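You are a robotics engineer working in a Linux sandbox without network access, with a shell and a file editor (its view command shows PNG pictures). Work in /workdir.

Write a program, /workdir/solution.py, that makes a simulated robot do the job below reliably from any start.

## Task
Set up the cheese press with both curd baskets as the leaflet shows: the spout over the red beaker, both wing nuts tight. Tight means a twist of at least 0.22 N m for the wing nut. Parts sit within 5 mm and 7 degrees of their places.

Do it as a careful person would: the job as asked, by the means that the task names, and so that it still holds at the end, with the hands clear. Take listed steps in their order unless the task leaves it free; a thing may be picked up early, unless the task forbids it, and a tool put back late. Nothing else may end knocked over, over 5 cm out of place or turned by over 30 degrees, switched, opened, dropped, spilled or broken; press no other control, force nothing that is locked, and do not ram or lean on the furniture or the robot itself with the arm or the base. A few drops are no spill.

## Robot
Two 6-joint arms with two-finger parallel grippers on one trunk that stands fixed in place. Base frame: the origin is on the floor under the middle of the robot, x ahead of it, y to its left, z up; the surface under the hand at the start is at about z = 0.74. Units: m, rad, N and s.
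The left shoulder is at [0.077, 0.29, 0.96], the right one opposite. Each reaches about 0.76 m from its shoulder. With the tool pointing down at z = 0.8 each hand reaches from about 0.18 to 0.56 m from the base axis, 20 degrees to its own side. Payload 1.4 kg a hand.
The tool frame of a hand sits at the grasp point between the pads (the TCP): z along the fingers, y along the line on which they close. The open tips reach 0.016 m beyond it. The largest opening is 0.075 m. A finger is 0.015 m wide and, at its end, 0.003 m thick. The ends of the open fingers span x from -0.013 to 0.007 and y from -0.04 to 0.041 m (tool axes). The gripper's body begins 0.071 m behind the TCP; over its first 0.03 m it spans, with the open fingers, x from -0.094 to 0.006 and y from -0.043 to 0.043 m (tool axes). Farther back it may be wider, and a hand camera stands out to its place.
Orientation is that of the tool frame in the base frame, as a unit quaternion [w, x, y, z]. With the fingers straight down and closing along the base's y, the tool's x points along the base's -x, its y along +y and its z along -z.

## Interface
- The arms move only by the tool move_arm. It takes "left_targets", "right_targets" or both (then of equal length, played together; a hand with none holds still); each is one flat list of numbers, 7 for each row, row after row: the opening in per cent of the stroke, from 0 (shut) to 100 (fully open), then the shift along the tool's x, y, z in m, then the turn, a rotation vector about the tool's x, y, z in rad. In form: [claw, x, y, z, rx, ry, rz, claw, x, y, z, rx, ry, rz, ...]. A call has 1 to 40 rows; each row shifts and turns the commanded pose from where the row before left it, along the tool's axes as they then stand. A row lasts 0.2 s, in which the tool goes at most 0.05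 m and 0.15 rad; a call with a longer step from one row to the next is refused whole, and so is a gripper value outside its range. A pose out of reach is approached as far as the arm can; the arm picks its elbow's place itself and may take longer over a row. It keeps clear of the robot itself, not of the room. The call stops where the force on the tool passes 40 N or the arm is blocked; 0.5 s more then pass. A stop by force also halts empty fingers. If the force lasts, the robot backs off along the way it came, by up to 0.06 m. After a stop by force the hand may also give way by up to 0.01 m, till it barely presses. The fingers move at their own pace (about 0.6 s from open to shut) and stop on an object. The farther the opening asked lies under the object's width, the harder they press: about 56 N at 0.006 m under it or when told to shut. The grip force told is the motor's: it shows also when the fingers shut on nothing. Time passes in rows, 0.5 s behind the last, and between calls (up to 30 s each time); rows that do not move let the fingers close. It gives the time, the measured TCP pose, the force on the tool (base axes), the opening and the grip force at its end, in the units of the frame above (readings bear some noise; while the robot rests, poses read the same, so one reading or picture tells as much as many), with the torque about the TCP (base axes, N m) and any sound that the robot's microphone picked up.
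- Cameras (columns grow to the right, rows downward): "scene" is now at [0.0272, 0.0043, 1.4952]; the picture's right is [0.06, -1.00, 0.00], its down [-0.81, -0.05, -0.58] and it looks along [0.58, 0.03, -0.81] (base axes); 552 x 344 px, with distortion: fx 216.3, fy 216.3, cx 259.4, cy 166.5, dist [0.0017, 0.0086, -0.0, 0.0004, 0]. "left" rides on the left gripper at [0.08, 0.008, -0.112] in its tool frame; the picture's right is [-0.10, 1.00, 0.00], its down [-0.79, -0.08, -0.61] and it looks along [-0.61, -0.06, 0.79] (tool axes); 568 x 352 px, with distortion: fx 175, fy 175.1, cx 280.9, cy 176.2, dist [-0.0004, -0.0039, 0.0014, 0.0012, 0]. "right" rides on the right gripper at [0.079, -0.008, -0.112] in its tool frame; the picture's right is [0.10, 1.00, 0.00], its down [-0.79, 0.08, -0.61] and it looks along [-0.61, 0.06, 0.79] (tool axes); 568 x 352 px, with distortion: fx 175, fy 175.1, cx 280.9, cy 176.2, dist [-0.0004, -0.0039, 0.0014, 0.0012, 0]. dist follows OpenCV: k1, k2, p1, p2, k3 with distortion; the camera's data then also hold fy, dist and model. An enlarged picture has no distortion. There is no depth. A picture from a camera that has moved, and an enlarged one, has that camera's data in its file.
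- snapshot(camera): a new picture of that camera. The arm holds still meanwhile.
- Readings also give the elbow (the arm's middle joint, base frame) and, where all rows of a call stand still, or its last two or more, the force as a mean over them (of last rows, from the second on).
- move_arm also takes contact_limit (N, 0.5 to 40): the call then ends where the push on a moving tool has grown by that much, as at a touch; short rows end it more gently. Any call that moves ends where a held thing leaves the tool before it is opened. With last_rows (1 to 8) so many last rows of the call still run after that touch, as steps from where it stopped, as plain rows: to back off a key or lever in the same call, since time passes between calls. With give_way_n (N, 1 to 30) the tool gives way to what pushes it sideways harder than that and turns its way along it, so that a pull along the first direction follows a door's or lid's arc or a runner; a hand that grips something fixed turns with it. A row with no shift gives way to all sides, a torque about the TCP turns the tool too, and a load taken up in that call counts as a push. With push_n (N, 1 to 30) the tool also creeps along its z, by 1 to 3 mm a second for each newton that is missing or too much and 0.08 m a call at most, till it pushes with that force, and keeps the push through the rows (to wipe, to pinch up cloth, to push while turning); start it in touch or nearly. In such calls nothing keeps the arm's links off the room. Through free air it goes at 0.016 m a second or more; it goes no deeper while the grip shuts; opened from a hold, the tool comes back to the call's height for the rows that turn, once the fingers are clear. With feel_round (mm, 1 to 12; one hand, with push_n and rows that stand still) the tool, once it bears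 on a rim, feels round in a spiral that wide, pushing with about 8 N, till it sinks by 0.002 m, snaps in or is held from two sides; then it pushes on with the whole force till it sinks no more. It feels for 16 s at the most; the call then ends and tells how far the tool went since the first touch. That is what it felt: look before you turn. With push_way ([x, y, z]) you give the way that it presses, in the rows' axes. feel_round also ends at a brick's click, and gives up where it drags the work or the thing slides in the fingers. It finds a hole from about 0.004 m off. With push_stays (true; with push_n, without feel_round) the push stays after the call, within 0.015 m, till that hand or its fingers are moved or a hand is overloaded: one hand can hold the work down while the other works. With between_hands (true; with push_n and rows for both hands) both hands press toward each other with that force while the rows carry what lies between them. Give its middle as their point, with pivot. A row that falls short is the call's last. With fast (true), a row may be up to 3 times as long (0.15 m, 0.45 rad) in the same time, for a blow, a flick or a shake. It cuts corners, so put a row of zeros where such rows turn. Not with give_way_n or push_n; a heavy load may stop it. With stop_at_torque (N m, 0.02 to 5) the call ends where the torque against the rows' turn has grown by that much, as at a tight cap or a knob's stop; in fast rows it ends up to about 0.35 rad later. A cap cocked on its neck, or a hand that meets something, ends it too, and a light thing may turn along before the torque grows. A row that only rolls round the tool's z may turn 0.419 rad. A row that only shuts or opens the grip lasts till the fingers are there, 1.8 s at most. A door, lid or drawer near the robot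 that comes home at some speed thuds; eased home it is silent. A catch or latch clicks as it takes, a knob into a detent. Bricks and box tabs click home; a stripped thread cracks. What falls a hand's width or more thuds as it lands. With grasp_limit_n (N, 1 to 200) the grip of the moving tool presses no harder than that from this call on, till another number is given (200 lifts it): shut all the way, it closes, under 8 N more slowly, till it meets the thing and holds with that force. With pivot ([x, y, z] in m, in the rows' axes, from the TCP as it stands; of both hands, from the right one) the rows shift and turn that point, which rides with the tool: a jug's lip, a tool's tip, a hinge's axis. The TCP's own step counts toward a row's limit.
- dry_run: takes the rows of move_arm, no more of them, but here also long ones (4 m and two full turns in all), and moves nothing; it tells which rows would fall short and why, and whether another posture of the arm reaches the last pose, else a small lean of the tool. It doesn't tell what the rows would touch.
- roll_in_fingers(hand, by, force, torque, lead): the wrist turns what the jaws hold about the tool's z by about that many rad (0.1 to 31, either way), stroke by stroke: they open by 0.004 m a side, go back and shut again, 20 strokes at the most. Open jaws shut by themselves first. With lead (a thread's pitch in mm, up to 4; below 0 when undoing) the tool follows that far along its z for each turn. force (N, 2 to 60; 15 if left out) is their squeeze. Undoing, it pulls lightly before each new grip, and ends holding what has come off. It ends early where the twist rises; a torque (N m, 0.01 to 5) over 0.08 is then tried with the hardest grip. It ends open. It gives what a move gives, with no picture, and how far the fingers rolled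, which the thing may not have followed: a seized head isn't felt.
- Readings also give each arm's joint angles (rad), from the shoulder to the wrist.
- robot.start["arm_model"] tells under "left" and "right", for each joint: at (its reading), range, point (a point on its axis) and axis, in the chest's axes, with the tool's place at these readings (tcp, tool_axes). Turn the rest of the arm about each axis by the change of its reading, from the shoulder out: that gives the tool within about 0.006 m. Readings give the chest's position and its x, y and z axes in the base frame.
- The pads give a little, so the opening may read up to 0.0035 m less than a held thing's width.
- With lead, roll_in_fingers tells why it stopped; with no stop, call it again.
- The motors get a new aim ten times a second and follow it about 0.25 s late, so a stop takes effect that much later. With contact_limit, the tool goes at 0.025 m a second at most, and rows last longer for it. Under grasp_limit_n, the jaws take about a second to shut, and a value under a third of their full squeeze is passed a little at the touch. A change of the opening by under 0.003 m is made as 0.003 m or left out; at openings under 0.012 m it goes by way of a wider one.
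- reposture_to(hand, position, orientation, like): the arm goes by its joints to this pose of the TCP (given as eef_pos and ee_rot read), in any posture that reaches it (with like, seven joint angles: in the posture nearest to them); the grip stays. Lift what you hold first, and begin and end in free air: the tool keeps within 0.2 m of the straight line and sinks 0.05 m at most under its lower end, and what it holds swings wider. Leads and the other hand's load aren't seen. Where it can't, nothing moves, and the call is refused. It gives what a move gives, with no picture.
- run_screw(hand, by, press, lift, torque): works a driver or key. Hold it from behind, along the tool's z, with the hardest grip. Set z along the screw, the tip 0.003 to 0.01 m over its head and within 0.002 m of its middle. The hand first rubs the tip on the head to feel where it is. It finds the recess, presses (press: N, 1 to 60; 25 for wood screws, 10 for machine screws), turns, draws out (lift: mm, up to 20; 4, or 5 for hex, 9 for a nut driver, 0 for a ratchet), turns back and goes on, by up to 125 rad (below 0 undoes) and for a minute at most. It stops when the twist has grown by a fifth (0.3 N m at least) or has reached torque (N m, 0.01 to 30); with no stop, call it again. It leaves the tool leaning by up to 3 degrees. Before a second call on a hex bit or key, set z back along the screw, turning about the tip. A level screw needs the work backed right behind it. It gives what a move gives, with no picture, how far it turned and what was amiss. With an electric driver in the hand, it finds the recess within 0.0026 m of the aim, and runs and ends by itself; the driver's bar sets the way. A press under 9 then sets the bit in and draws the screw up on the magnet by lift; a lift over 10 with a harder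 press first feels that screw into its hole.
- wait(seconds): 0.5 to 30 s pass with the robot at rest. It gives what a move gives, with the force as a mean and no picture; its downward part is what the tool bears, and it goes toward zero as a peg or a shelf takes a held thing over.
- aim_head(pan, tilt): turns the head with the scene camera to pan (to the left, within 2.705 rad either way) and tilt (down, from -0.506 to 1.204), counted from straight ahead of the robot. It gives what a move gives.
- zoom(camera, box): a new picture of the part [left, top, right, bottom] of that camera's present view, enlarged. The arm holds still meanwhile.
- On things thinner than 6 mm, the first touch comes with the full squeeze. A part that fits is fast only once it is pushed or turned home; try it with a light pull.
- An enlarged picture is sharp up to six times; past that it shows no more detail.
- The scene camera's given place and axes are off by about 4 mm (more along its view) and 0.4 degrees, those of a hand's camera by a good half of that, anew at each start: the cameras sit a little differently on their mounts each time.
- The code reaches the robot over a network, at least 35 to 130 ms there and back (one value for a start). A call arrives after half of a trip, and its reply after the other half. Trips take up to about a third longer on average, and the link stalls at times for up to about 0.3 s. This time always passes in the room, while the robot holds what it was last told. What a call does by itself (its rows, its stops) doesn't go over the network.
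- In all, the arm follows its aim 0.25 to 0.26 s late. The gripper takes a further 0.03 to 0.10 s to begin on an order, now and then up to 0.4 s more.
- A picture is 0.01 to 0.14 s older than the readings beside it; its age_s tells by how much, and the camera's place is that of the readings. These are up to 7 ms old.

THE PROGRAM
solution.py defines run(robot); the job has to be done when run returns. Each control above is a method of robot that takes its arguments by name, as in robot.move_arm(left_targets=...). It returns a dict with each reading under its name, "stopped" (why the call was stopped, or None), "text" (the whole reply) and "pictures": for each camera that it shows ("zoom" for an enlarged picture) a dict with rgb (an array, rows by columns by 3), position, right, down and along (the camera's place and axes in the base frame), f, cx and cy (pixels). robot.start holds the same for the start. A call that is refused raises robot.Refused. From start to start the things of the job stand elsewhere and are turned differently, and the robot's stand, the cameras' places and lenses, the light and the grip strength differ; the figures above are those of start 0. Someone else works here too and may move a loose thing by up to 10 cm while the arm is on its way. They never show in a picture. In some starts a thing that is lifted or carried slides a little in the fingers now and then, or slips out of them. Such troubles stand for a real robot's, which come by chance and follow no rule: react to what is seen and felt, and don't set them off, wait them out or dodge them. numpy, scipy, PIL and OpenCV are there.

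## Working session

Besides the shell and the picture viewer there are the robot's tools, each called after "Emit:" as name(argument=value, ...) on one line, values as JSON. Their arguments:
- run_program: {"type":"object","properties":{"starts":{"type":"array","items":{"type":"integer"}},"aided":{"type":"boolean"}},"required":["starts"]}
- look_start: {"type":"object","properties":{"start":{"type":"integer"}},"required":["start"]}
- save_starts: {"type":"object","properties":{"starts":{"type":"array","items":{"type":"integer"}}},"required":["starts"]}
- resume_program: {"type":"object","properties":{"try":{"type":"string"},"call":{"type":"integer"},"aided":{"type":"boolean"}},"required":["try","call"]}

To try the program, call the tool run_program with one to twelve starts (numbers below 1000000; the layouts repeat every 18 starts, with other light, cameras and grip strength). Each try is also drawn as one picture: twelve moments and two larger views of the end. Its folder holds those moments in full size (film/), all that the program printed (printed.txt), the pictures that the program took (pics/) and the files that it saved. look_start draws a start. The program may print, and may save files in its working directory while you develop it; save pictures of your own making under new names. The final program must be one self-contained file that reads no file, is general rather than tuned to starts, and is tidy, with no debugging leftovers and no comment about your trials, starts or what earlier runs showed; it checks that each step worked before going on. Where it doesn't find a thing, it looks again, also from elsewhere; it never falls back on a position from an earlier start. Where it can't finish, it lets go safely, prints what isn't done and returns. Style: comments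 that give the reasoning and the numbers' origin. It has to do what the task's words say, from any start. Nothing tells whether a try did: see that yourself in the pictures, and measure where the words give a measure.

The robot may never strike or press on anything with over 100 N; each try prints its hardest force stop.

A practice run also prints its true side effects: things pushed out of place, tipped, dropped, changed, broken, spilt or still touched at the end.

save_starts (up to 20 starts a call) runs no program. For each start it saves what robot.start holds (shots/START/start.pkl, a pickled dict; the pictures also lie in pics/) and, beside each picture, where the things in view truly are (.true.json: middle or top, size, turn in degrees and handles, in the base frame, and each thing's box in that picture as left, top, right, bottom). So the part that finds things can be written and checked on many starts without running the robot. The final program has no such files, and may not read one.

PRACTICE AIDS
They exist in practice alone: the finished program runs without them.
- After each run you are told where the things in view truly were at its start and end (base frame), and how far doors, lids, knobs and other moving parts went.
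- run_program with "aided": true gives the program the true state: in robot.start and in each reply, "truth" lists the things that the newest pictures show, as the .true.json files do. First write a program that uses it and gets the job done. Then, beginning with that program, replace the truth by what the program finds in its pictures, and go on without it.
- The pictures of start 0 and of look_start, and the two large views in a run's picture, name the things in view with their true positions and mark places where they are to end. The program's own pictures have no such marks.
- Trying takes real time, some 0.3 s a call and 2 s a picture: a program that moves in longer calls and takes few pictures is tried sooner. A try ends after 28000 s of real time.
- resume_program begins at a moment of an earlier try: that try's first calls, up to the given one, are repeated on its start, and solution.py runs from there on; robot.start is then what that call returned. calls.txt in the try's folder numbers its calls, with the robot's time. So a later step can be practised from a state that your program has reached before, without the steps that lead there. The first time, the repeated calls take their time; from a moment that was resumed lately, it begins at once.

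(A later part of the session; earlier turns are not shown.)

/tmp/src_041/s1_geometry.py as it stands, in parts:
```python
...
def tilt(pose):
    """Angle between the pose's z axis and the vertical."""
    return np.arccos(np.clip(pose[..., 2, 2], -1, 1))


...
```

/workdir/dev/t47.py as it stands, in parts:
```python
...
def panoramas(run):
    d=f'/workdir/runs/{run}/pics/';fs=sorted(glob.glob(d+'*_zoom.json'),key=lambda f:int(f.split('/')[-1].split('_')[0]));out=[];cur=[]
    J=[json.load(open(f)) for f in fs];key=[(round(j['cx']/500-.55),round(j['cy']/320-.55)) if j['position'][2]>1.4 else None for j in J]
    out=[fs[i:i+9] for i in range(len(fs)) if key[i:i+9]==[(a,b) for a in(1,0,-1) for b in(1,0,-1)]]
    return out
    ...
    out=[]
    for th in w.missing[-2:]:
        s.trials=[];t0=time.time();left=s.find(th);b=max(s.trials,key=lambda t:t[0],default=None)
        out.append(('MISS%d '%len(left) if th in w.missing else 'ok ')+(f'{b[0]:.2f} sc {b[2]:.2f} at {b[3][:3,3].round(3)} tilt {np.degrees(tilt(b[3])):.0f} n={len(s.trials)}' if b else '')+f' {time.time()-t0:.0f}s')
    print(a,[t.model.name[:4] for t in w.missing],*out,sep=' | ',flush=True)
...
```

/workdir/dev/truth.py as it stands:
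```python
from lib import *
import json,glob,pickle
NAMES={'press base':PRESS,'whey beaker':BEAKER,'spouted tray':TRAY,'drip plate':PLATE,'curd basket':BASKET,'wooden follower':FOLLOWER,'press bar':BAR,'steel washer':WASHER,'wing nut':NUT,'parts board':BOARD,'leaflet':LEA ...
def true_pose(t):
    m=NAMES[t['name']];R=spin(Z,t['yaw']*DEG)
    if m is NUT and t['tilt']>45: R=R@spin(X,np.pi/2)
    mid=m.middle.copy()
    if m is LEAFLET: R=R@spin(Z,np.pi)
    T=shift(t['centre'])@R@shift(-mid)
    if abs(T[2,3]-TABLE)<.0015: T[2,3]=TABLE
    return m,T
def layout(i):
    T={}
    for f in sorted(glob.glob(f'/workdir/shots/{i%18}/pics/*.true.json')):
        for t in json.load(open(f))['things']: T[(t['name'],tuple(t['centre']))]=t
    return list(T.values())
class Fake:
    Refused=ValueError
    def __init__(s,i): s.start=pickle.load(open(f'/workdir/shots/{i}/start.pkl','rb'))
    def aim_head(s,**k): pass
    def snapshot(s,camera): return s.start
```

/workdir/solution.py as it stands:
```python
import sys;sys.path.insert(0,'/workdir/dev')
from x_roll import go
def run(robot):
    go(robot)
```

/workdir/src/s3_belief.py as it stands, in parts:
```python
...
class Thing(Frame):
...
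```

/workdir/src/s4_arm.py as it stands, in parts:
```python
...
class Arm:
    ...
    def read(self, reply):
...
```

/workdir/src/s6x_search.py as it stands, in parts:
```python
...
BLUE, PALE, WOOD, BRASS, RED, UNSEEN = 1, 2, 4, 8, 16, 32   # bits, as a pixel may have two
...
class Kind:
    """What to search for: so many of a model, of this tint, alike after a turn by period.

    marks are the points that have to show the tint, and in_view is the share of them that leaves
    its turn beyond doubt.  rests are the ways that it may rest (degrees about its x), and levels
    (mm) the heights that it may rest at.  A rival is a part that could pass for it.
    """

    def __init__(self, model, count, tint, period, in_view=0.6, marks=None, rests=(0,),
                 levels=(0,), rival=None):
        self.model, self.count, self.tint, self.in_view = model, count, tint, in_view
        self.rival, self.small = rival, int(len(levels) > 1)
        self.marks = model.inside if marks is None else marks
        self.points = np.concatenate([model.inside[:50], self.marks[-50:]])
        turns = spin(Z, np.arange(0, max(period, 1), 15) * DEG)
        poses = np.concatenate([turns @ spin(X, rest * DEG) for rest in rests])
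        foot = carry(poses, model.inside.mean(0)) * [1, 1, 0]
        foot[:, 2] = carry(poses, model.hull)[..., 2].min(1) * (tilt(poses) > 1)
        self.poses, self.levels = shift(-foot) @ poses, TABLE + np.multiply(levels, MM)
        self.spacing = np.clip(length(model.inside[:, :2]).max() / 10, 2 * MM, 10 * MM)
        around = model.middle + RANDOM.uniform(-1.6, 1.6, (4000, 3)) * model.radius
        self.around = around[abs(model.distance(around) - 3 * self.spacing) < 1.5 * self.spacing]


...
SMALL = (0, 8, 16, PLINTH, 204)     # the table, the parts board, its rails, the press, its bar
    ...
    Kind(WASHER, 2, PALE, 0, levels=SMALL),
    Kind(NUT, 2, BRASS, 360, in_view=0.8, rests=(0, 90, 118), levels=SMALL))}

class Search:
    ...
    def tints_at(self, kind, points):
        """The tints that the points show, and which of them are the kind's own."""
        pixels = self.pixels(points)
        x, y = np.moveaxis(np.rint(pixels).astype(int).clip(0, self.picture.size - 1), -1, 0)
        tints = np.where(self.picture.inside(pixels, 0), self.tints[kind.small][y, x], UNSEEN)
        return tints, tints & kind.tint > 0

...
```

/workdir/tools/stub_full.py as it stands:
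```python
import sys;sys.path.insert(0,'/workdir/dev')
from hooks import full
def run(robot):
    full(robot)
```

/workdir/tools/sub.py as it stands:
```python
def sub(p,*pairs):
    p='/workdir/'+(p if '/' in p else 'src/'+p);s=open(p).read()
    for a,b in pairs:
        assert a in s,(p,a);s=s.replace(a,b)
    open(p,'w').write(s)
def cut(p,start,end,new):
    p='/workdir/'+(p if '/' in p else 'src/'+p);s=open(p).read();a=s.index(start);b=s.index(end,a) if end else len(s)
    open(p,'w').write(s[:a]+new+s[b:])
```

```bash
cd /workdir; cat dev/t17.py; cat tools/both.sh; python - <<'P'
import sys;sys.path.insert(0,'dev')
from t47 import *
for s in range(72,84): print(s,len(panoramas(f'043_start{s}')),end='; ')
P
```

```text
from data import *
import os,time,sys,resource
RUNS=['035_start%d'%i for i in(0,3,4,6,10,11,13,14,17)]+['031_start%d'%i for i in(2,7,8)]+['030_start1']+PATHS
_t=Search.trial
def trial(s,th,pic,pose):
    r=_t(s,th,pic,pose)
    if r[3]: s.trials.append((r[0],r[1],s.camera.pose()@r[3].pose,th.model))
    return r
Search.trial=trial
for k in sys.argv[1:]:
    p=RUNS[int(k)];r,w=load(p) if p.endswith('pkl') else load_run(p);t0=time.time();s=Search(w,w.scene,3);out=[];name=p.split('start')[1].split('/')[0]
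    for th in list(w.missing)[:int(os.environ.get('N',99))]:
        s.trials=[];m=th.model;t1=time.time();left=s.find(th);T=[true_pose(t)[1] for t in r.d['truth'] if NAMES[t['name']] is m];err=''
        def wrong(P):
            if not T: return ''
            g=min([gap(x,P) for x in T],key=lambda g:length(g[:3]));a=0 if m.round else wrapped(length(g[3:]),np.pi if m in(BAR,NUT) else 2*np.pi)
            return f'E{length(g[:3])*1e3:.0f}/{a/DEG:.0f}' if length(g[:3])>(.04 if m is LEAFLET else .02) or abs(a)>.12 else ''
        own=[t for t in s.trials if t[3] is m];good=[t for t in own if not wrong(t[2])];bad=[t for t in own if wrong(t[2])];riv=[t for t in s.trials if t[3] is not m]
        def f(ts):
            if not ts: return '-'
            t=max(ts,key=lambda t:t[0]);return f'{t[0]*100:.0f}'+'p'*bool(t[1])
        out.append(m.name[:3]+f(good)+'/'+f(bad)+(str([round(t[0]*100) for t in riv]) if riv else '')+('!MISS%d'%len(left) if th in w.missing else wrong(th.pose()))+(f'({time.time()-t1:.0f}s)' if time.time()-t1>4 else ''))
    print(name,' '.join(out),'%.0fs'%(time.time()-t0),resource.getrusage(0).ru_maxrss//1024,flush=True)
    cv2.imwrite(f'/tmp/tint{name}.png',PALETTE[s.tints[1]]//(2-s.table[...,None]))
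#!/bin/bash
# both.sh script "args A" "args B"
cd /workdir; export OMP_NUM_THREADS=1 OPENBLAS_NUM_THREADS=1
timeout 570 python $1 $2 > /tmp/a.txt 2>&1 &
timeout 570 python $1 $3 > /tmp/b.txt 2>&1
wait; cat /tmp/a.txt /tmp/b.txt
72 13; 73 13; 74 9; 75 10; 76 11; 77 7; 78 7; 79 7; 80 11; 81 13; 82 15; 83 6; 
```

```bash
cd /workdir; A="043_start72:3 043_start72:6 043_start73:4 043_start74:3 043_start74:6 043_start75:4 043_start76:4 043_start76:8"; B="043_start77:3 043_start78:3 043_start79:4 043_start80:4 043_start81:5 043_start82:5 043_start83:3 043_start83:5"; echo before; tools/both.sh dev/t47.py "$A" "$B"; sed -i 's/Kind(NUT, 2, BRASS, 360/Kind(NUT, 2, BRASS | WOOD, 360/' src/s6x_search.py; echo after;  tools/both.sh dev/t47.py "$A" "$B"
```

```text
before
043_start72:3 | ['tray', 'beak'] | ok 1.56 sc 0.66 at [ 0.228 -0.157  0.756] tilt 90 n=10 1s | ok 1.51 sc 0.66 at [ 0.528 -0.098  0.748] tilt 90 n=10 1s
043_start72:6 | ['tray', 'beak', 'wing'] | ok 1.55 sc 0.66 at [ 0.23  -0.156  0.756] tilt 89 n=10 1s | MISS1 1.21 sc 0.72 at [ 0.376 -0.1    0.74 ] tilt 0 n=10 0s
043_start73:4 | [] | ok 1.35 sc 0.77 at [ 0.413 -0.208  0.74 ] tilt 0 n=10 1s | ok 1.22 sc 0.63 at [ 0.425 -0.193  0.74 ] tilt 0 n=10 1s
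043_start74:3 | ['tray', 'wing'] | ok 1.45 sc 0.63 at [ 0.603 -0.122  0.749] tilt 91 n=10 1s | MISS1 0.94 sc 0.50 at [0.201 0.035 0.749] tilt 91 n=10 0s
043_start74:6 | ['tray'] | ok 1.58 sc 0.66 at [0.277 0.279 0.749] tilt 91 n=10 1s | ok 1.42 sc 0.79 at [ 0.502 -0.126  0.74 ] tilt 0 n=10 1s
043_start75:4 | [] | ok 1.38 sc 0.76 at [ 0.463 -0.076  0.74 ] tilt 0 n=20 1s | ok 1.30 sc 0.65 at [ 0.612 -0.156  0.749] tilt 91 n=10 1s
043_start76:4 | [] | ok 1.53 sc 0.66 at [ 0.271 -0.144  0.748] tilt 90 n=10 1s | ok 1.55 sc 0.83 at [0.353 0.135 0.74 ] tilt 0 n=10 1s
043_start76:8 | [] | ok 1.52 sc 0.66 at [ 0.265 -0.143  0.748] tilt 90 n=10 1s | ok 1.55 sc 0.82 at [0.347 0.136 0.74 ] tilt 0 n=10 1s
043_start77:3 | [] | ok 1.39 sc 0.60 at [ 0.633 -0.282  0.749] tilt 91 n=20 1s | ok 1.35 sc 0.77 at [ 0.551 -0.196  0.74 ] tilt 0 n=10 1s
043_start78:3 | [] | ok 1.56 sc 0.70 at [0.288 0.051 0.748] tilt 90 n=10 1s | ok 1.50 sc 0.71 at [ 0.552 -0.321  0.748] tilt 90 n=10 1s
043_start79:4 | [] | ok 1.57 sc 0.75 at [ 0.536 -0.128  0.748] tilt 90 n=10 1s | ok 1.56 sc 0.82 at [ 0.368 -0.339  0.74 ] tilt 0 n=10 1s
043_start80:4 | [] | ok 1.57 sc 0.60 at [ 0.286 -0.109  0.756] tilt 90 n=10 1s | ok 1.35 sc 0.79 at [0.321 0.126 0.74 ] tilt 0 n=10 1s
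043_start81:5 | ['tray', 'wing'] | ok 1.46 sc 0.71 at [ 0.242 -0.423  0.748] tilt 90 n=10 1s | MISS1 1.18 sc 0.72 at [ 0.49  -0.273  0.74 ] tilt 0 n=10 0s
043_start82:5 | ['tray', 'wing'] | ok 1.50 sc 0.69 at [ 0.431 -0.31   0.753] tilt 119 n=10 1s | MISS1 0.83 sc 0.35 at [0.188 0.132 0.749] tilt 93 n=10 0s
043_start83:3 | [] | ok 1.55 sc 0.72 at [0.58  0.122 0.748] tilt 89 n=10 1s | ok 1.42 sc 0.79 at [ 0.355 -0.132  0.74 ] tilt 0 n=10 1s
043_start83:5 | [] | ok 1.55 sc 0.73 at [0.585 0.123 0.748] tilt 89 n=10 1s | ok 1.44 sc 0.79 at [ 0.359 -0.13   0.74 ] tilt 0 n=10 0s
after
043_start72:3 | ['tray', 'beak'] | ok 1.63 sc 0.67 at [ 0.528 -0.098  0.748] tilt 90 n=10 1s | ok 1.56 sc 0.66 at [ 0.228 -0.157  0.756] tilt 89 n=10 1s
043_start72:6 | ['tray', 'beak'] | ok 1.55 sc 0.66 at [ 0.23  -0.156  0.756] tilt 89 n=10 1s | ok 1.68 sc 0.72 at [ 0.376 -0.1    0.74 ] tilt 0 n=10 1s
043_start73:4 | [] | ok 1.66 sc 0.79 at [ 0.413 -0.208  0.74 ] tilt 0 n=10 1s | ok 1.59 sc 0.68 at [ 0.425 -0.193  0.74 ] tilt 0 n=10 1s
043_start74:3 | ['tray', 'wing'] | ok 1.58 sc 0.63 at [ 0.603 -0.121  0.749] tilt 91 n=10 2s | MISS5 1.03 sc 0.51 at [0.201 0.035 0.749] tilt 91 n=30 2s
043_start74:6 | ['tray'] | ok 1.59 sc 0.66 at [0.277 0.28  0.749] tilt 90 n=10 2s | ok 1.71 sc 0.79 at [ 0.502 -0.124  0.74 ] tilt 0 n=10 2s
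043_start75:4 | [] | ok 1.59 sc 0.64 at [ 0.613 -0.157  0.749] tilt 91 n=10 2s | ok 1.69 sc 0.76 at [ 0.464 -0.076  0.74 ] tilt 0 n=10 2s
043_start76:4 | [] | ok 1.65 sc 0.67 at [ 0.272 -0.144  0.748] tilt 90 n=10 1s | ok 1.80 sc 0.83 at [0.355 0.135 0.74 ] tilt 0 n=10 1s
043_start76:8 | [] | ok 1.64 sc 0.66 at [ 0.271 -0.144  0.748] tilt 90 n=10 1s | ok 1.79 sc 0.82 at [0.353 0.135 0.74 ] tilt 0 n=10 1s
043_start77:3 | [] | ok 1.59 sc 0.61 at [ 0.633 -0.282  0.749] tilt 91 n=10 1s | ok 1.70 sc 0.77 at [ 0.551 -0.196  0.74 ] tilt 0 n=10 1s
043_start78:3 | [] | ok 1.70 sc 0.71 at [0.288 0.051 0.748] tilt 90 n=10 3s | ok 1.66 sc 0.71 at [ 0.553 -0.322  0.748] tilt 90 n=10 3s
043_start79:4 | [] | ok 1.70 sc 0.75 at [ 0.536 -0.129  0.748] tilt 90 n=10 2s | ok 1.79 sc 0.83 at [ 0.368 -0.339  0.74 ] tilt 0 n=10 2s
043_start80:4 | [] | ok 1.57 sc 0.59 at [ 0.286 -0.109  0.756] tilt 90 n=10 1s | ok 1.73 sc 0.80 at [0.321 0.126 0.74 ] tilt 0 n=10 1s
043_start81:5 | ['tray'] | ok 1.69 sc 0.72 at [ 0.241 -0.42   0.748] tilt 90 n=10 1s | ok 1.67 sc 0.71 at [ 0.489 -0.27   0.74 ] tilt 0 n=10 1s
043_start82:5 | ['tray', 'wing'] | ok 1.63 sc 0.69 at [ 0.431 -0.31   0.753] tilt 119 n=10 1s | MISS3 0.94 sc 0.41 at [0.188 0.132 0.749] tilt 94 n=30 1s
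043_start83:3 | [] | ok 1.72 sc 0.79 at [ 0.356 -0.134  0.74 ] tilt 0 n=10 45s | ok 1.67 sc 0.72 at [0.581 0.119 0.748] tilt 89 n=10 44s
043_start83:5 | [] | ok 1.72 sc 0.79 at [ 0.357 -0.131  0.74 ] tilt 0 n=10 43s | ok 1.68 sc 0.72 at [0.582 0.122 0.748] tilt 89 n=10 44s
```

```bash
cd /workdir; python - <<'P'
import sys;sys.path.insert(0,'tools')
from sub import *
sub('s6x_search.py',
("""    (mm) the heights that it may rest at.  A rival is a part that could pass for it.
""","""    (mm) the heights that it may rest at.  A rival is a part that could pass for it.  Where the
    part is thin, its tint may blur with the table's into another, the fringe.
"""),
("levels=(0,), rival=None):","levels=(0,), rival=None, fringe=0):"),
("self.rival, self.small = rival, int(len(levels) > 1)","self.rival, self.fringe, self.small = rival, fringe, int(len(levels) > 1)"),
("Kind(NUT, 2, BRASS | WOOD, 360, in_view=0.8, rests=(0, 90, 118), levels=SMALL))}","Kind(NUT, 2, BRASS, 360, in_view=0.8, rests=(0, 90, 118), levels=SMALL, fringe=WOOD))}"),
("return tints, tints & kind.tint > 0","return tints, tints & (kind.tint | kind.fringe) > 0"))
P
grep -n "move \|moved\|TROUBLE\|lose \|find scene wing\|find left wing\|find right wing" runs/043_start73/log.txt | cut -c1-190 | sed -n 1,40p; cat dev/x_roll.py | head -50
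```

```text
17:[  49    13s  111] find scene wing nut [ 0.312 -0.287  0.748] tilt 0 | est-true [0.  0.8 0.5] true [0.312, -0.288, 0.759] tilt 0 yaw -93.0
18:[  53    13s  138] find scene wing nut [ 0.504 -0.256  0.748] tilt 90 | est-true [0.2 1.5 0.4] true [0.492, -0.257, 0.748] tilt 90 yaw -90.0
47:[  83   107s  227] >> move wing nut [ 0.312 -0.287  0.748] right pinch 2 cost 12.6 lean -40 tilt 0 roll 0 to chassis [ 0.419 -0.179  0.748] tilt 90
63:[ 110   142s  267] == moved wing nut off seat [ 0.9 -0.2 -4. ] [  0.5   0.4 163.5] | est-true [-0.1  3.3  0.2] true [0.412, -0.185, 0.748] tilt 90 yaw -78.0
64:[ 110   142s  278] >> move wing nut [ 0.423 -0.179  0.748] right pinch 1 cost 4.4 lean 49 tilt 90 roll 17 to chassis [ 0.407 -0.19   0.74 ] tilt 0
83:[ 147   197s  338] == moved wing nut off seat [-0.8  0.2 -0.3] [  0.1  -0.  171.9] | est-true [-0.6  2.5  0.2] true [0.408, -0.193, 0.751] tilt 0 yaw -176.0
100:[ 160   204s  360] >> lose wing nut
103:[ 174   204s  378] find scene wing nut MISSING [[0.455, 0.047, 0.753], [0.516, 0.046, 0.762], [0.503, 0.012, 0.74], [0.492, 0.082, 0.753]]
106:[ 183   217s  405] find left wing nut MISSING [[0.507, -0.052, 0.748], [0.336, 0.007, 0.77], [0.509, 0.003, 0.77], [0.529, -0.043, 0.748]]
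109:[ 195   234s  439] find right wing nut MISSING [[0.388, -0.024, 0.77], [0.405, 0.124, 0.762], [0.359, -0.01, 0.775], [0.423, 0.099, 0.775]]
111:[ 201   247s  456] find right wing nut MISSING [[0.352, 0.124, 0.762]]
113:[ 207   259s  466] find right wing nut MISSING []
116:[ 214   267s  484] find left wing nut [ 0.4   -0.187  0.74 ] tilt 0 | est-true [-7.8  6.   0.4] true [0.408, -0.193, 0.751] tilt 0 yaw -176.0
117:[ 214   267s  484] >> lose wing nut
139:[ 233   285s  513] >> lose wing nut
141:[ 246   285s  544] find scene wing nut MISSING [[0.509, 0.053, 0.77], [0.492, 0.084, 0.74], [0.473, 0.048, 0.748], [0.505, 0.012, 0.74]]
144:[ 258   307s  578] find right wing nut MISSING [[0.401, 0.141, 0.775], [0.356, 0.062, 0.775], [0.351, 0.122, 0.775], [0.36, 0.138, 0.762]]
147:[ 269   325s  597] find left wing nut MISSING [[0.499, -0.018, 0.77], [0.516, -0.011, 0.762], [0.495, -0.078, 0.753]]
149:[ 280   333s  616] find left wing nut MISSING [[0.351, 0.14, 0.77], [0.457, -0.034, 0.753], [0.434, -0.053, 0.74], [0.347, 0.098, 0.762]]
152:[ 292   350s  662] find right wing nut MISSING [[0.367, -0.021, 0.762], [0.395, -0.03, 0.762], [0.366, 0.079, 0.77], [0.393, 0.1, 0.762]]
154:[ 303   363s  692] find right wing nut MISSING [[0.369, -0.028, 0.77], [0.435, 0.066, 0.748], [0.358, -0.02, 0.775], [0.333, 0.059, 0.77]]
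156:[ 312   376s  733] find right wing nut [ 0.403 -0.191  0.74 ] tilt 1 | est-true [-5.3  1.6  0.4] true [0.408, -0.193, 0.751] tilt 0 yaw -176.0
157:[ 312   376s  733] >> lose wing nut
178:[ 330   394s  765] >> lose wing nut
180:[ 343   394s  802] find scene wing nut [0.509 0.042 0.77 ] tilt 90 | est-true [110.9 240.8  19.3] true [0.408, -0.193, 0.751] tilt 0 yaw -176.0
181:[ 343   394s  805] >> move wing nut [ 0.503 -0.254  0.748] right pinch 1 cost 5.4 lean 5 tilt 90 roll 0 to chassis [ 0.513 -0.282  0.748] tilt 90
198:[ 382   443s  849] == moved wing nut off seat [-1.2 -0.4  0. ] [-0.5 -0.  15.9] | est-true [0.  2.9 0.1] true [0.507, -0.295, 0.748] tilt 90 yaw -24.0
199:[ 382   443s  864] >> move wing nut [ 0.512 -0.282  0.748] right pinch 0 cost 3.1 lean 48 tilt 89 roll 16 to chassis [ 0.408 -0.204  0.74 ] tilt 0
218:[ 420   501s  932] == moved wing nut off seat [0.2 2.4 0.7] [  -0.3   -0.  -176.7] | est-true [-0.7  3.1  1.2] true [0.408, -0.209, 0.751] tilt 0 yaw 2.0
235:[ 433   510s  960] >> lose wing nut
237:[ 446   510s  997] find scene wing nut MISSING [[0.49, 0.082, 0.753], [0.481, 0.004, 0.748], [0.507, 0.008, 0.748], [0.455, 0.051, 0.753]]
240:[ 453   524s 1008] find left wing nut MISSING []
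242:[ 463   537s 1033] find left wing nut [ 0.416 -0.194  0.74 ] tilt 0 | est-true [-4.2  0.3  0.5] true [0.42, -0.194, 0.751] tilt 0 yaw 161.0
243:[ 463   537s 1033] >> lose wing nut
250:[ 476   569s 1061] find left wing nut MISSING []
253:[ 487   584s 1110] find right wing nut MISSING [[0.429, 0.095, 0.77], [0.344, 0.09, 0.77], [0.48, 0.149, 0.753], [0.496, 0.109, 0.775]]
255:[ 498   597s 1153] find right wing nut [0.462 0.116 0.77 ] tilt 90 | est-true [ 41.9 321.5  19.4] true [0.42, -0.194, 0.751] tilt 0 yaw 161.0
256:[ 498   597s 1153] >> lose wing nut
262:[ 506   625s 1175] find left wing nut MISSING []
264:[ 511   634s 1187] find left wing nut MISSING []
from hooks import *
V=[(0,35,58),(12,35,51),(0,10,58),(8,20,51),(12,12,51)]
def hop(job,nut,lying):
    start=job.station(nut);best=None
    for n in (30,90):
        spots=[s for s in job.spots(nut,n) if (tilt(s.place)>1)==lying]
        for s in spots:
            c=Carry(start,s.station(job,nut,1))
            if lying is False and c.pinch is PINCHES[NUT][3]: continue
            if c.cost<np.inf and(best is None or c.cost<best[0].cost): best=c,s
        if best: return best
def go(robot):
    job=Job(begin(robot));G['minutes']=36;G['most']=99
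    job.unfold();job.insist(job.get_ready);k=which(robot)
    _sd=job.set_down
    def set_down(arm,seat):
        if G.get('test'):
            th=arm.held;a=th.local.copy();arm.read(job.robot.wait(seconds=20));th.loosen(th.doubts(1,1,3,3));sc=job.look(arm.camera,[th])
            say('CREEP',G['test'],'w',mm(arm.width),md(gap(a,th.local)),sc,'inhand',md(gap(arm.way.tool,inverse(th.local))))
            if not arm.way.pinch.fits(arm.width): raise Trouble('lost while waiting')
        _sd(arm,seat)
    job.set_down=set_down
    def cycle():
        nonlocal k
        nut=min(job.all(NUT),key=lambda n:job.station(n).least()-3*(n is job.suspect));G['test']=None
        for p in PINCHES[NUT][:3]: p.force,p.opening=35,.058
        TILT[0]=0
        if abs(nut.roll())>8*DEG:
            v=V[k%len(V)];TILT[0]=v[0]
            for p in PINCHES[NUT][:3]: p.force,p.opening=v[1],v[2]*MM
            way=hop(job,nut,False)
            if way:
                k+=1;G['test']=v
                try: job.move(nut,*way)
                except Trouble as t: say('RESULT',v,'FAIL',t);raise
                finally: G['test']=None
                say('RESULT',v,'OK',off_truth(nut));return
        way=hop(job,nut,True)
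        if not way: raise Trouble('no hop')
        job.move(nut,*way)
    try:
        for _ in range(16): job.insist(cycle)
    except (Enough,Trouble) as e: say('ENOUGH',e)
```

```bash
cd /workdir; python - <<'P'
t=open('dev/t47.py').read()
t=t.replace("    for th in w.missing[-2:]:\n","    w.missing.append(Thing(w.belief,NUT,np.eye(4)))\n    for th in w.missing[-3:]:\n")
t=t.replace("""f'{b[0]:.2f} sc {b[2]:.2f} at {b[3][:3,3].round(3)} tilt {np.degrees(tilt(b[3])):.0f} n={len(s.trials)}'""","""f'{b[0]:.2f}/{b[2]:.2f} {b[3][:3,3].round(2)}'""")
open('dev/t48.py','w').write(t)
P
A="043_start72:0 043_start73:0 043_start73:2 043_start73:4 043_start74:0 043_start75:0 043_start76:0 043_start76:8 041_start54:0 041_start56:0 041_start58:0 041_start59:0 041_start60:0 041_start62:0"; B="043_start77:0 043_start78:0 043_start79:0 043_start80:0 043_start81:0 043_start82:0 043_start83:0 043_start83:5 041_start63:0 041_start64:0 041_start66:0 041_start67:0 041_start68:0 041_start70:0"; tools/both.sh dev/t48.py "$A" "$B"
```

```text
043_start72:0 | ['tray', 'beak', 'wing'] | ok 1.61/0.66 [ 0.53 -0.1   0.75] 1s | ok 1.56/0.67 [ 0.23 -0.16  0.76] 1s | MISS0  0s
043_start73:0 | ['wing'] | ok 1.74/0.76 [ 0.32 -0.29  0.75] 1s | ok 1.66/0.69 [ 0.51 -0.26  0.75] 1s | MISS0  0s
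043_start73:2 | ['wing'] | ok 1.67/0.69 [ 0.51 -0.26  0.75] 1s | ok 1.70/0.76 [ 0.41 -0.19  0.74] 0s | MISS0  0s
043_start73:4 | ['wing'] | ok 1.66/0.78 [ 0.41 -0.21  0.74] 1s | ok 1.59/0.69 [ 0.43 -0.19  0.74] 0s | MISS0  0s
043_start74:0 | ['tray', 'wing', 'wing'] | ok 1.61/0.66 [ 0.6  -0.12  0.75] 1s | MISS1 1.03/0.50 [0.2  0.04 0.75] 0s | MISS1 1.03/0.49 [0.2  0.04 0.75] 0s
043_start75:0 | ['wing'] | ok 1.63/0.65 [ 0.31 -0.19  0.75] 1s | ok 1.60/0.66 [ 0.61 -0.16  0.75] 1s | MISS0  0s
043_start76:0 | ['wing'] | ok 1.65/0.67 [ 0.27 -0.14  0.75] 1s | ok 1.69/0.75 [ 0.2  -0.03  0.75] 1s | MISS0  0s
043_start76:8 | ['wing'] | ok 1.65/0.67 [ 0.27 -0.15  0.75] 1s | ok 1.79/0.82 [0.35 0.13 0.74] 1s | MISS0  0s
041_start54:0 | ['tray', 'beak', 'wing'] | ok 1.65/0.68 [ 0.52 -0.11  0.75] 1s | ok 1.51/0.69 [ 0.22 -0.17  0.76] 1s | MISS0  0s
041_start56:0 | ['tray', 'wing', 'wing'] | ok 1.60/0.65 [ 0.59 -0.12  0.75] 1s | MISS1 0.78/0.36 [0.19 0.04 0.75] 0s | MISS1 0.79/0.37 [0.19 0.04 0.75] 0s
041_start58:0 | ['wing'] | ok 1.71/0.72 [ 0.27 -0.14  0.75] 1s | ok 1.73/0.78 [ 0.21 -0.02  0.75] 1s | MISS0  0s
041_start59:0 | ['wing'] | ok 1.63/0.68 [ 0.57 -0.22  0.75] 1s | ok 1.63/0.64 [ 0.62 -0.29  0.75] 1s | MISS0  0s
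041_start60:0 | ['wing'] | ok 1.67/0.73 [ 0.55 -0.32  0.75] 1s | ok 1.64/0.67 [0.29 0.05 0.75] 1s | MISS8 0.97/0.28 [ 0.45 -0.88  0.74] 3s
041_start62:0 | ['wing'] | ok 1.55/0.58 [ 0.29 -0.11  0.76] 1s | ok 1.61/0.65 [0.29 0.05 0.75] 1s | MISS0  0s
043_start77:0 | ['wing'] | ok 1.61/0.66 [ 0.58 -0.22  0.75] 1s | ok 1.59/0.60 [ 0.63 -0.28  0.75] 1s | MISS0  0s
043_start78:0 | ['wing'] | ok 1.70/0.72 [0.29 0.05 0.75] 1s | ok 1.65/0.71 [ 0.55 -0.32  0.75] 1s | MISS0  0s
043_start79:0 | ['wing'] | ok 1.80/0.82 [ 0.35 -0.34  0.75] 1s | ok 1.70/0.75 [ 0.54 -0.13  0.75] 1s | MISS0  0s
043_start80:0 | ['wing'] | ok 1.65/0.68 [0.29 0.05 0.75] 1s | ok 1.56/0.60 [ 0.29 -0.11  0.76] 1s | MISS0  0s
043_start81:0 | ['tray', 'wing'] | ok 1.70/0.71 [ 0.24 -0.42  0.75] 1s | ok 1.59/0.68 [ 0.55 -0.24  0.75] 1s | MISS0  0s
043_start82:0 | ['tray', 'wing', 'wing'] | ok 1.51/0.53 [ 0.43 -0.3   0.75] 1s | MISS1 0.85/0.29 [0.19 0.12 0.75] 0s | MISS1 0.83/0.27 [0.19 0.12 0.75] 0s
043_start83:0 | ['wing'] | ok 1.75/0.77 [ 0.33 -0.21  0.75] 1s | ok 1.69/0.73 [0.59 0.13 0.75] 1s | MISS0  0s
043_start83:5 | ['wing'] | ok 1.68/0.73 [0.58 0.12 0.75] 1s | ok 1.72/0.79 [ 0.36 -0.13  0.74] 1s | MISS0  0s
041_start63:0 | ['tray', 'wing'] | ok 1.80/0.80 [ 0.24 -0.43  0.75] 1s | ok 1.64/0.67 [ 0.55 -0.24  0.75] 1s | MISS0  0s
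041_start64:0 | ['tray', 'wing', 'wing'] | ok 1.54/0.55 [ 0.43 -0.3   0.75] 1s | MISS1 0.57/0.21 [0.19 0.13 0.74] 0s | MISS1 0.59/0.22 [0.2  0.13 0.75] 0s
041_start66:0 | ['wing'] | ok 1.71/0.76 [ 0.28 -0.34  0.75] 1s | ok 1.68/0.69 [ 0.49 -0.41  0.75] 1s | MISS0  0s
041_start67:0 | ['wing'] | ok 1.71/0.71 [ 0.67 -0.32  0.75] 1s | ok 1.68/0.71 [ 0.34 -0.28  0.75] 1s | MISS0  0s
041_start68:0 | ['wing'] | ok 1.65/0.66 [0.24 0.14 0.75] 1s | ok 1.60/0.66 [ 0.22 -0.19  0.75] 1s | MISS0  0s
041_start70:0 | ['wing'] | ok 1.71/0.72 [ 0.59 -0.24  0.75] 1s | ok 1.79/0.81 [ 0.24 -0.31  0.75] 1s | MISS0  0s
```

```bash
cd /workdir; cat dev/plan_test.py | head -40; tools/both.sh dev/plan_test.py "0 1 2 3 4 5 6 7 8" "9 10 11 12 13 14 15 16 17" | cut -c1-220
```

```text
from truth import *
import time,sys
def world(i):
    w=Job(Fake(i))
    for t in layout(i):
        m,T=true_pose(t);th=[x for x in w.missing if x.model is m][0];th.local=T;w.missing.remove(th);w.things.append(th)
    w.lost,w.missing=w.missing,[]
    w.ground=np.array([t.pose()[:3,3] for t in w.things[1:] if t.model is not LEAFLET])
    for a in w.arms: a.joints=parked(a);a.command=link_poses(a.foot,a.joints)[-1]
    return w
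if __name__=='__main__':
  for i in map(int,sys.argv[1:]) if sys.argv[1:] else range(18):
    t0=time.time();w=world(i);out=[];legs=[]
    def move(th,c,to):
        lean=lambda T:f'{np.degrees(np.arcsin(-T[2,0])):.0f}';m=th.model
        a=c.arm;a.way=c;c.roll=np.eye(4);a.held=th;th.put(a,a.pose()@inverse(c.tool),np.zeros((6,6)));c.turn=to.arrival(w,a);a.held=a.way=None
        legs.append(f"{c.arm.side[0]}{PINCHES[m].index(c.pinch)}/{c.cost:.1f}/>{lean(to.pose()@c.turn@c.tool)}");w.c=c.cost
        th.put(to.base,to.pose()@(c.turn if m is not WASHER else np.eye(4)),np.zeros((6,6)))
    w.move=move
    for n in w.all(NUT): w.make_way(n)
    if legs: out.append('ASIDE:'+'+'.join(legs))
    w.nuts.sort(key=lambda seat: -seat.pose()[0, 3])
    for seat in w.seats[:-2]+w.nuts:
        legs=[]
        if seat is w.bar:
            arm,pull=w.pull()
            if pull.any():
                class Stop(Exception): pass
                def travel(arm,T): out.append(f'PULL:{arm.side[0]} {(pull*1e3).round()} grip {((inverse(w.press.pose())@T@rise(.04))[:3,3]*1e3).round()} lean {np.degrees(np.arccos(-T[2,2])):.0f} q {arm.solve(T).round(1)}');raise Stop
                w.travel=travel
                try: w.draw_near(w.press.pose()[:3,3]);out.append('NOPULL')
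                except Stop: pass
                w.press.local=shift(pull)@w.press.local
                out.append('free %.0f'%(1e3*w.clearance(carry(w.press.pose(),PRESS.inside)[None],0,[t for t in w.things if t.parent is not w.press and t is not w.press])[0]))
        try: w.fill(seat)
        except Trouble: legs.append('FAIL')
        if len(legs)>1 or w.c>3 or 'FAIL' in legs: out.append(seat.model.name[:3]+':'+'+'.join(legs))
    for s in w.nuts:
        if s.part:
            s.part.local=s.part.local@rise(-.006)
0 bea:r1/3.0/>50 win:r1/5.1/>-37+r0/1.5/>25 win:r1/5.5/>75 sw l110 sw l110 20s
1 was:r0/3.1/>45 win:r0/0.9/>-0+l0/1.5/>35 win:r1/3.3/>-37+r0/0.8/>20 sw l110 sw l110 18s
2 ASIDE:l3/9.1/>-20 win:r1/3.8/>-37+r0/1.6/>40 win:l1/4.8/>-35+l0/0.9/>-5 sw l110 sw l110 25s
3 bar:r0/0.9/>-0+l1/2.0/>35 was:l0/3.4/>50 win:r1/3.9/>-27+r0/1.8/>45 win:r1/5.0/>-0+r0/2.4/>-27+l0/0.9/>25 sw l110 sw l110 26s
4 bar:r0/1.0/>-0+l0/1.9/>35 win:l1/3.4/>47+l0/1.0/>30 win:l1/5.8/>-5+l0/2.5/>-27+l0/0.9/>25 sw l110 sw l110 30s
5 win:r1/3.4/>65 win:r1/4.2/>47+r0/1.6/>45 sw l110 sw r110 13s
/workdir/dev/plan_test.py:15: RuntimeWarning: invalid value encountered in arcsin
  lean=lambda T:f'{np.degrees(np.arcsin(-T[2,0])):.0f}';m=th.model
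6 bar:r0/0.9/>-0+r3/4.1/>50 was:r0/3.9/>60 win:r1/4.5/>nan win:r1/5.5/>85 sw l110 sw r110 21s
7 PULL:r [-31. -17.   0.] grip [ 91.  -3. 107.] lean 60 q [ 0.3  0.5  0.4 -1.9  0.5  0.3] free 41 bar:r0/0.5/>10+r2/3.5/>-40 was:r0/3.4/>50 win:r1/3.2/>60 win:r1/5.8/>20+r1/4.7/>85 sw l110 sw r110 20s
8 bar:r0/0.8/>-0+l0/1.5/>30 win:l1/3.7/>52+l0/0.8/>25 win:r1/6.0/>-0+l0/3.0/>-27+l0/0.9/>20 sw l110 sw l110 33s
9 win:r1/3.4/>60 win:r1/5.1/>85 sw l110 sw l110 19s
10 ASIDE:r1/10.3/>50 win:r1/3.5/>52+r0/1.3/>40 sw r110 sw l110 16s
11 bar:r2/3.2/>50 was:l0/3.8/>55 win:r1/3.6/>52+l0/1.0/>30 win:l1/7.0/>25+l3/5.6/>5+l0/2.5/>-27+l0/0.8/>20 sw l110 sw l110 24s
12 bar:r0/1.4/>-0+l0/1.0/>20 win:r1/3.2/>60 win:r1/3.3/>-55 sw l110 sw l110 20s
13 PULL:l [-33.  12.   0.] grip [-92.  -1. 107.] lean 60 q [-0.8  0.3  0.7 -1.8  0.8  0.6] free 50 bar:r3/4.1/>50 was:r0/4.1/>60 win:r1/4.9/>-35+l0/2.2/>60 win:r1/6.5/>40+r1/3.7/>85 sw l110 sw l110 19s
14 bar:r3/4.1/>45 win:r1/6.0/>-15+r1/3.6/>42+l0/0.8/>-5 win:r1/6.4/>-80 sw l110 sw l110 30s
15 bar:r0/1.0/>10+l0/2.1/>40 win:r1/3.6/>-37+l0/1.4/>25 win:r1/5.1/>80 sw l110 sw l110 21s
16 PULL:l [-32.  15.   0.] grip [-92.   0. 107.] lean 60 q [-1.   0.3  0.7 -1.7  0.8  0.7] free 50 was:r0/3.4/>50 win:r1/3.7/>65 win:r1/5.6/>25+r0/2.8/>-27+r0/0.9/>25 sw l110 sw l110 22s
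17 win:r1/3.6/>47+l0/0.9/>10 win:r3/7.4/>-25+r1/3.5/>42+r0/1.0/>30 sw l110 sw l110 27s
```

```bash
cd /workdir; cp tools/stub_full.py solution.py
```

```text
(no output)
```

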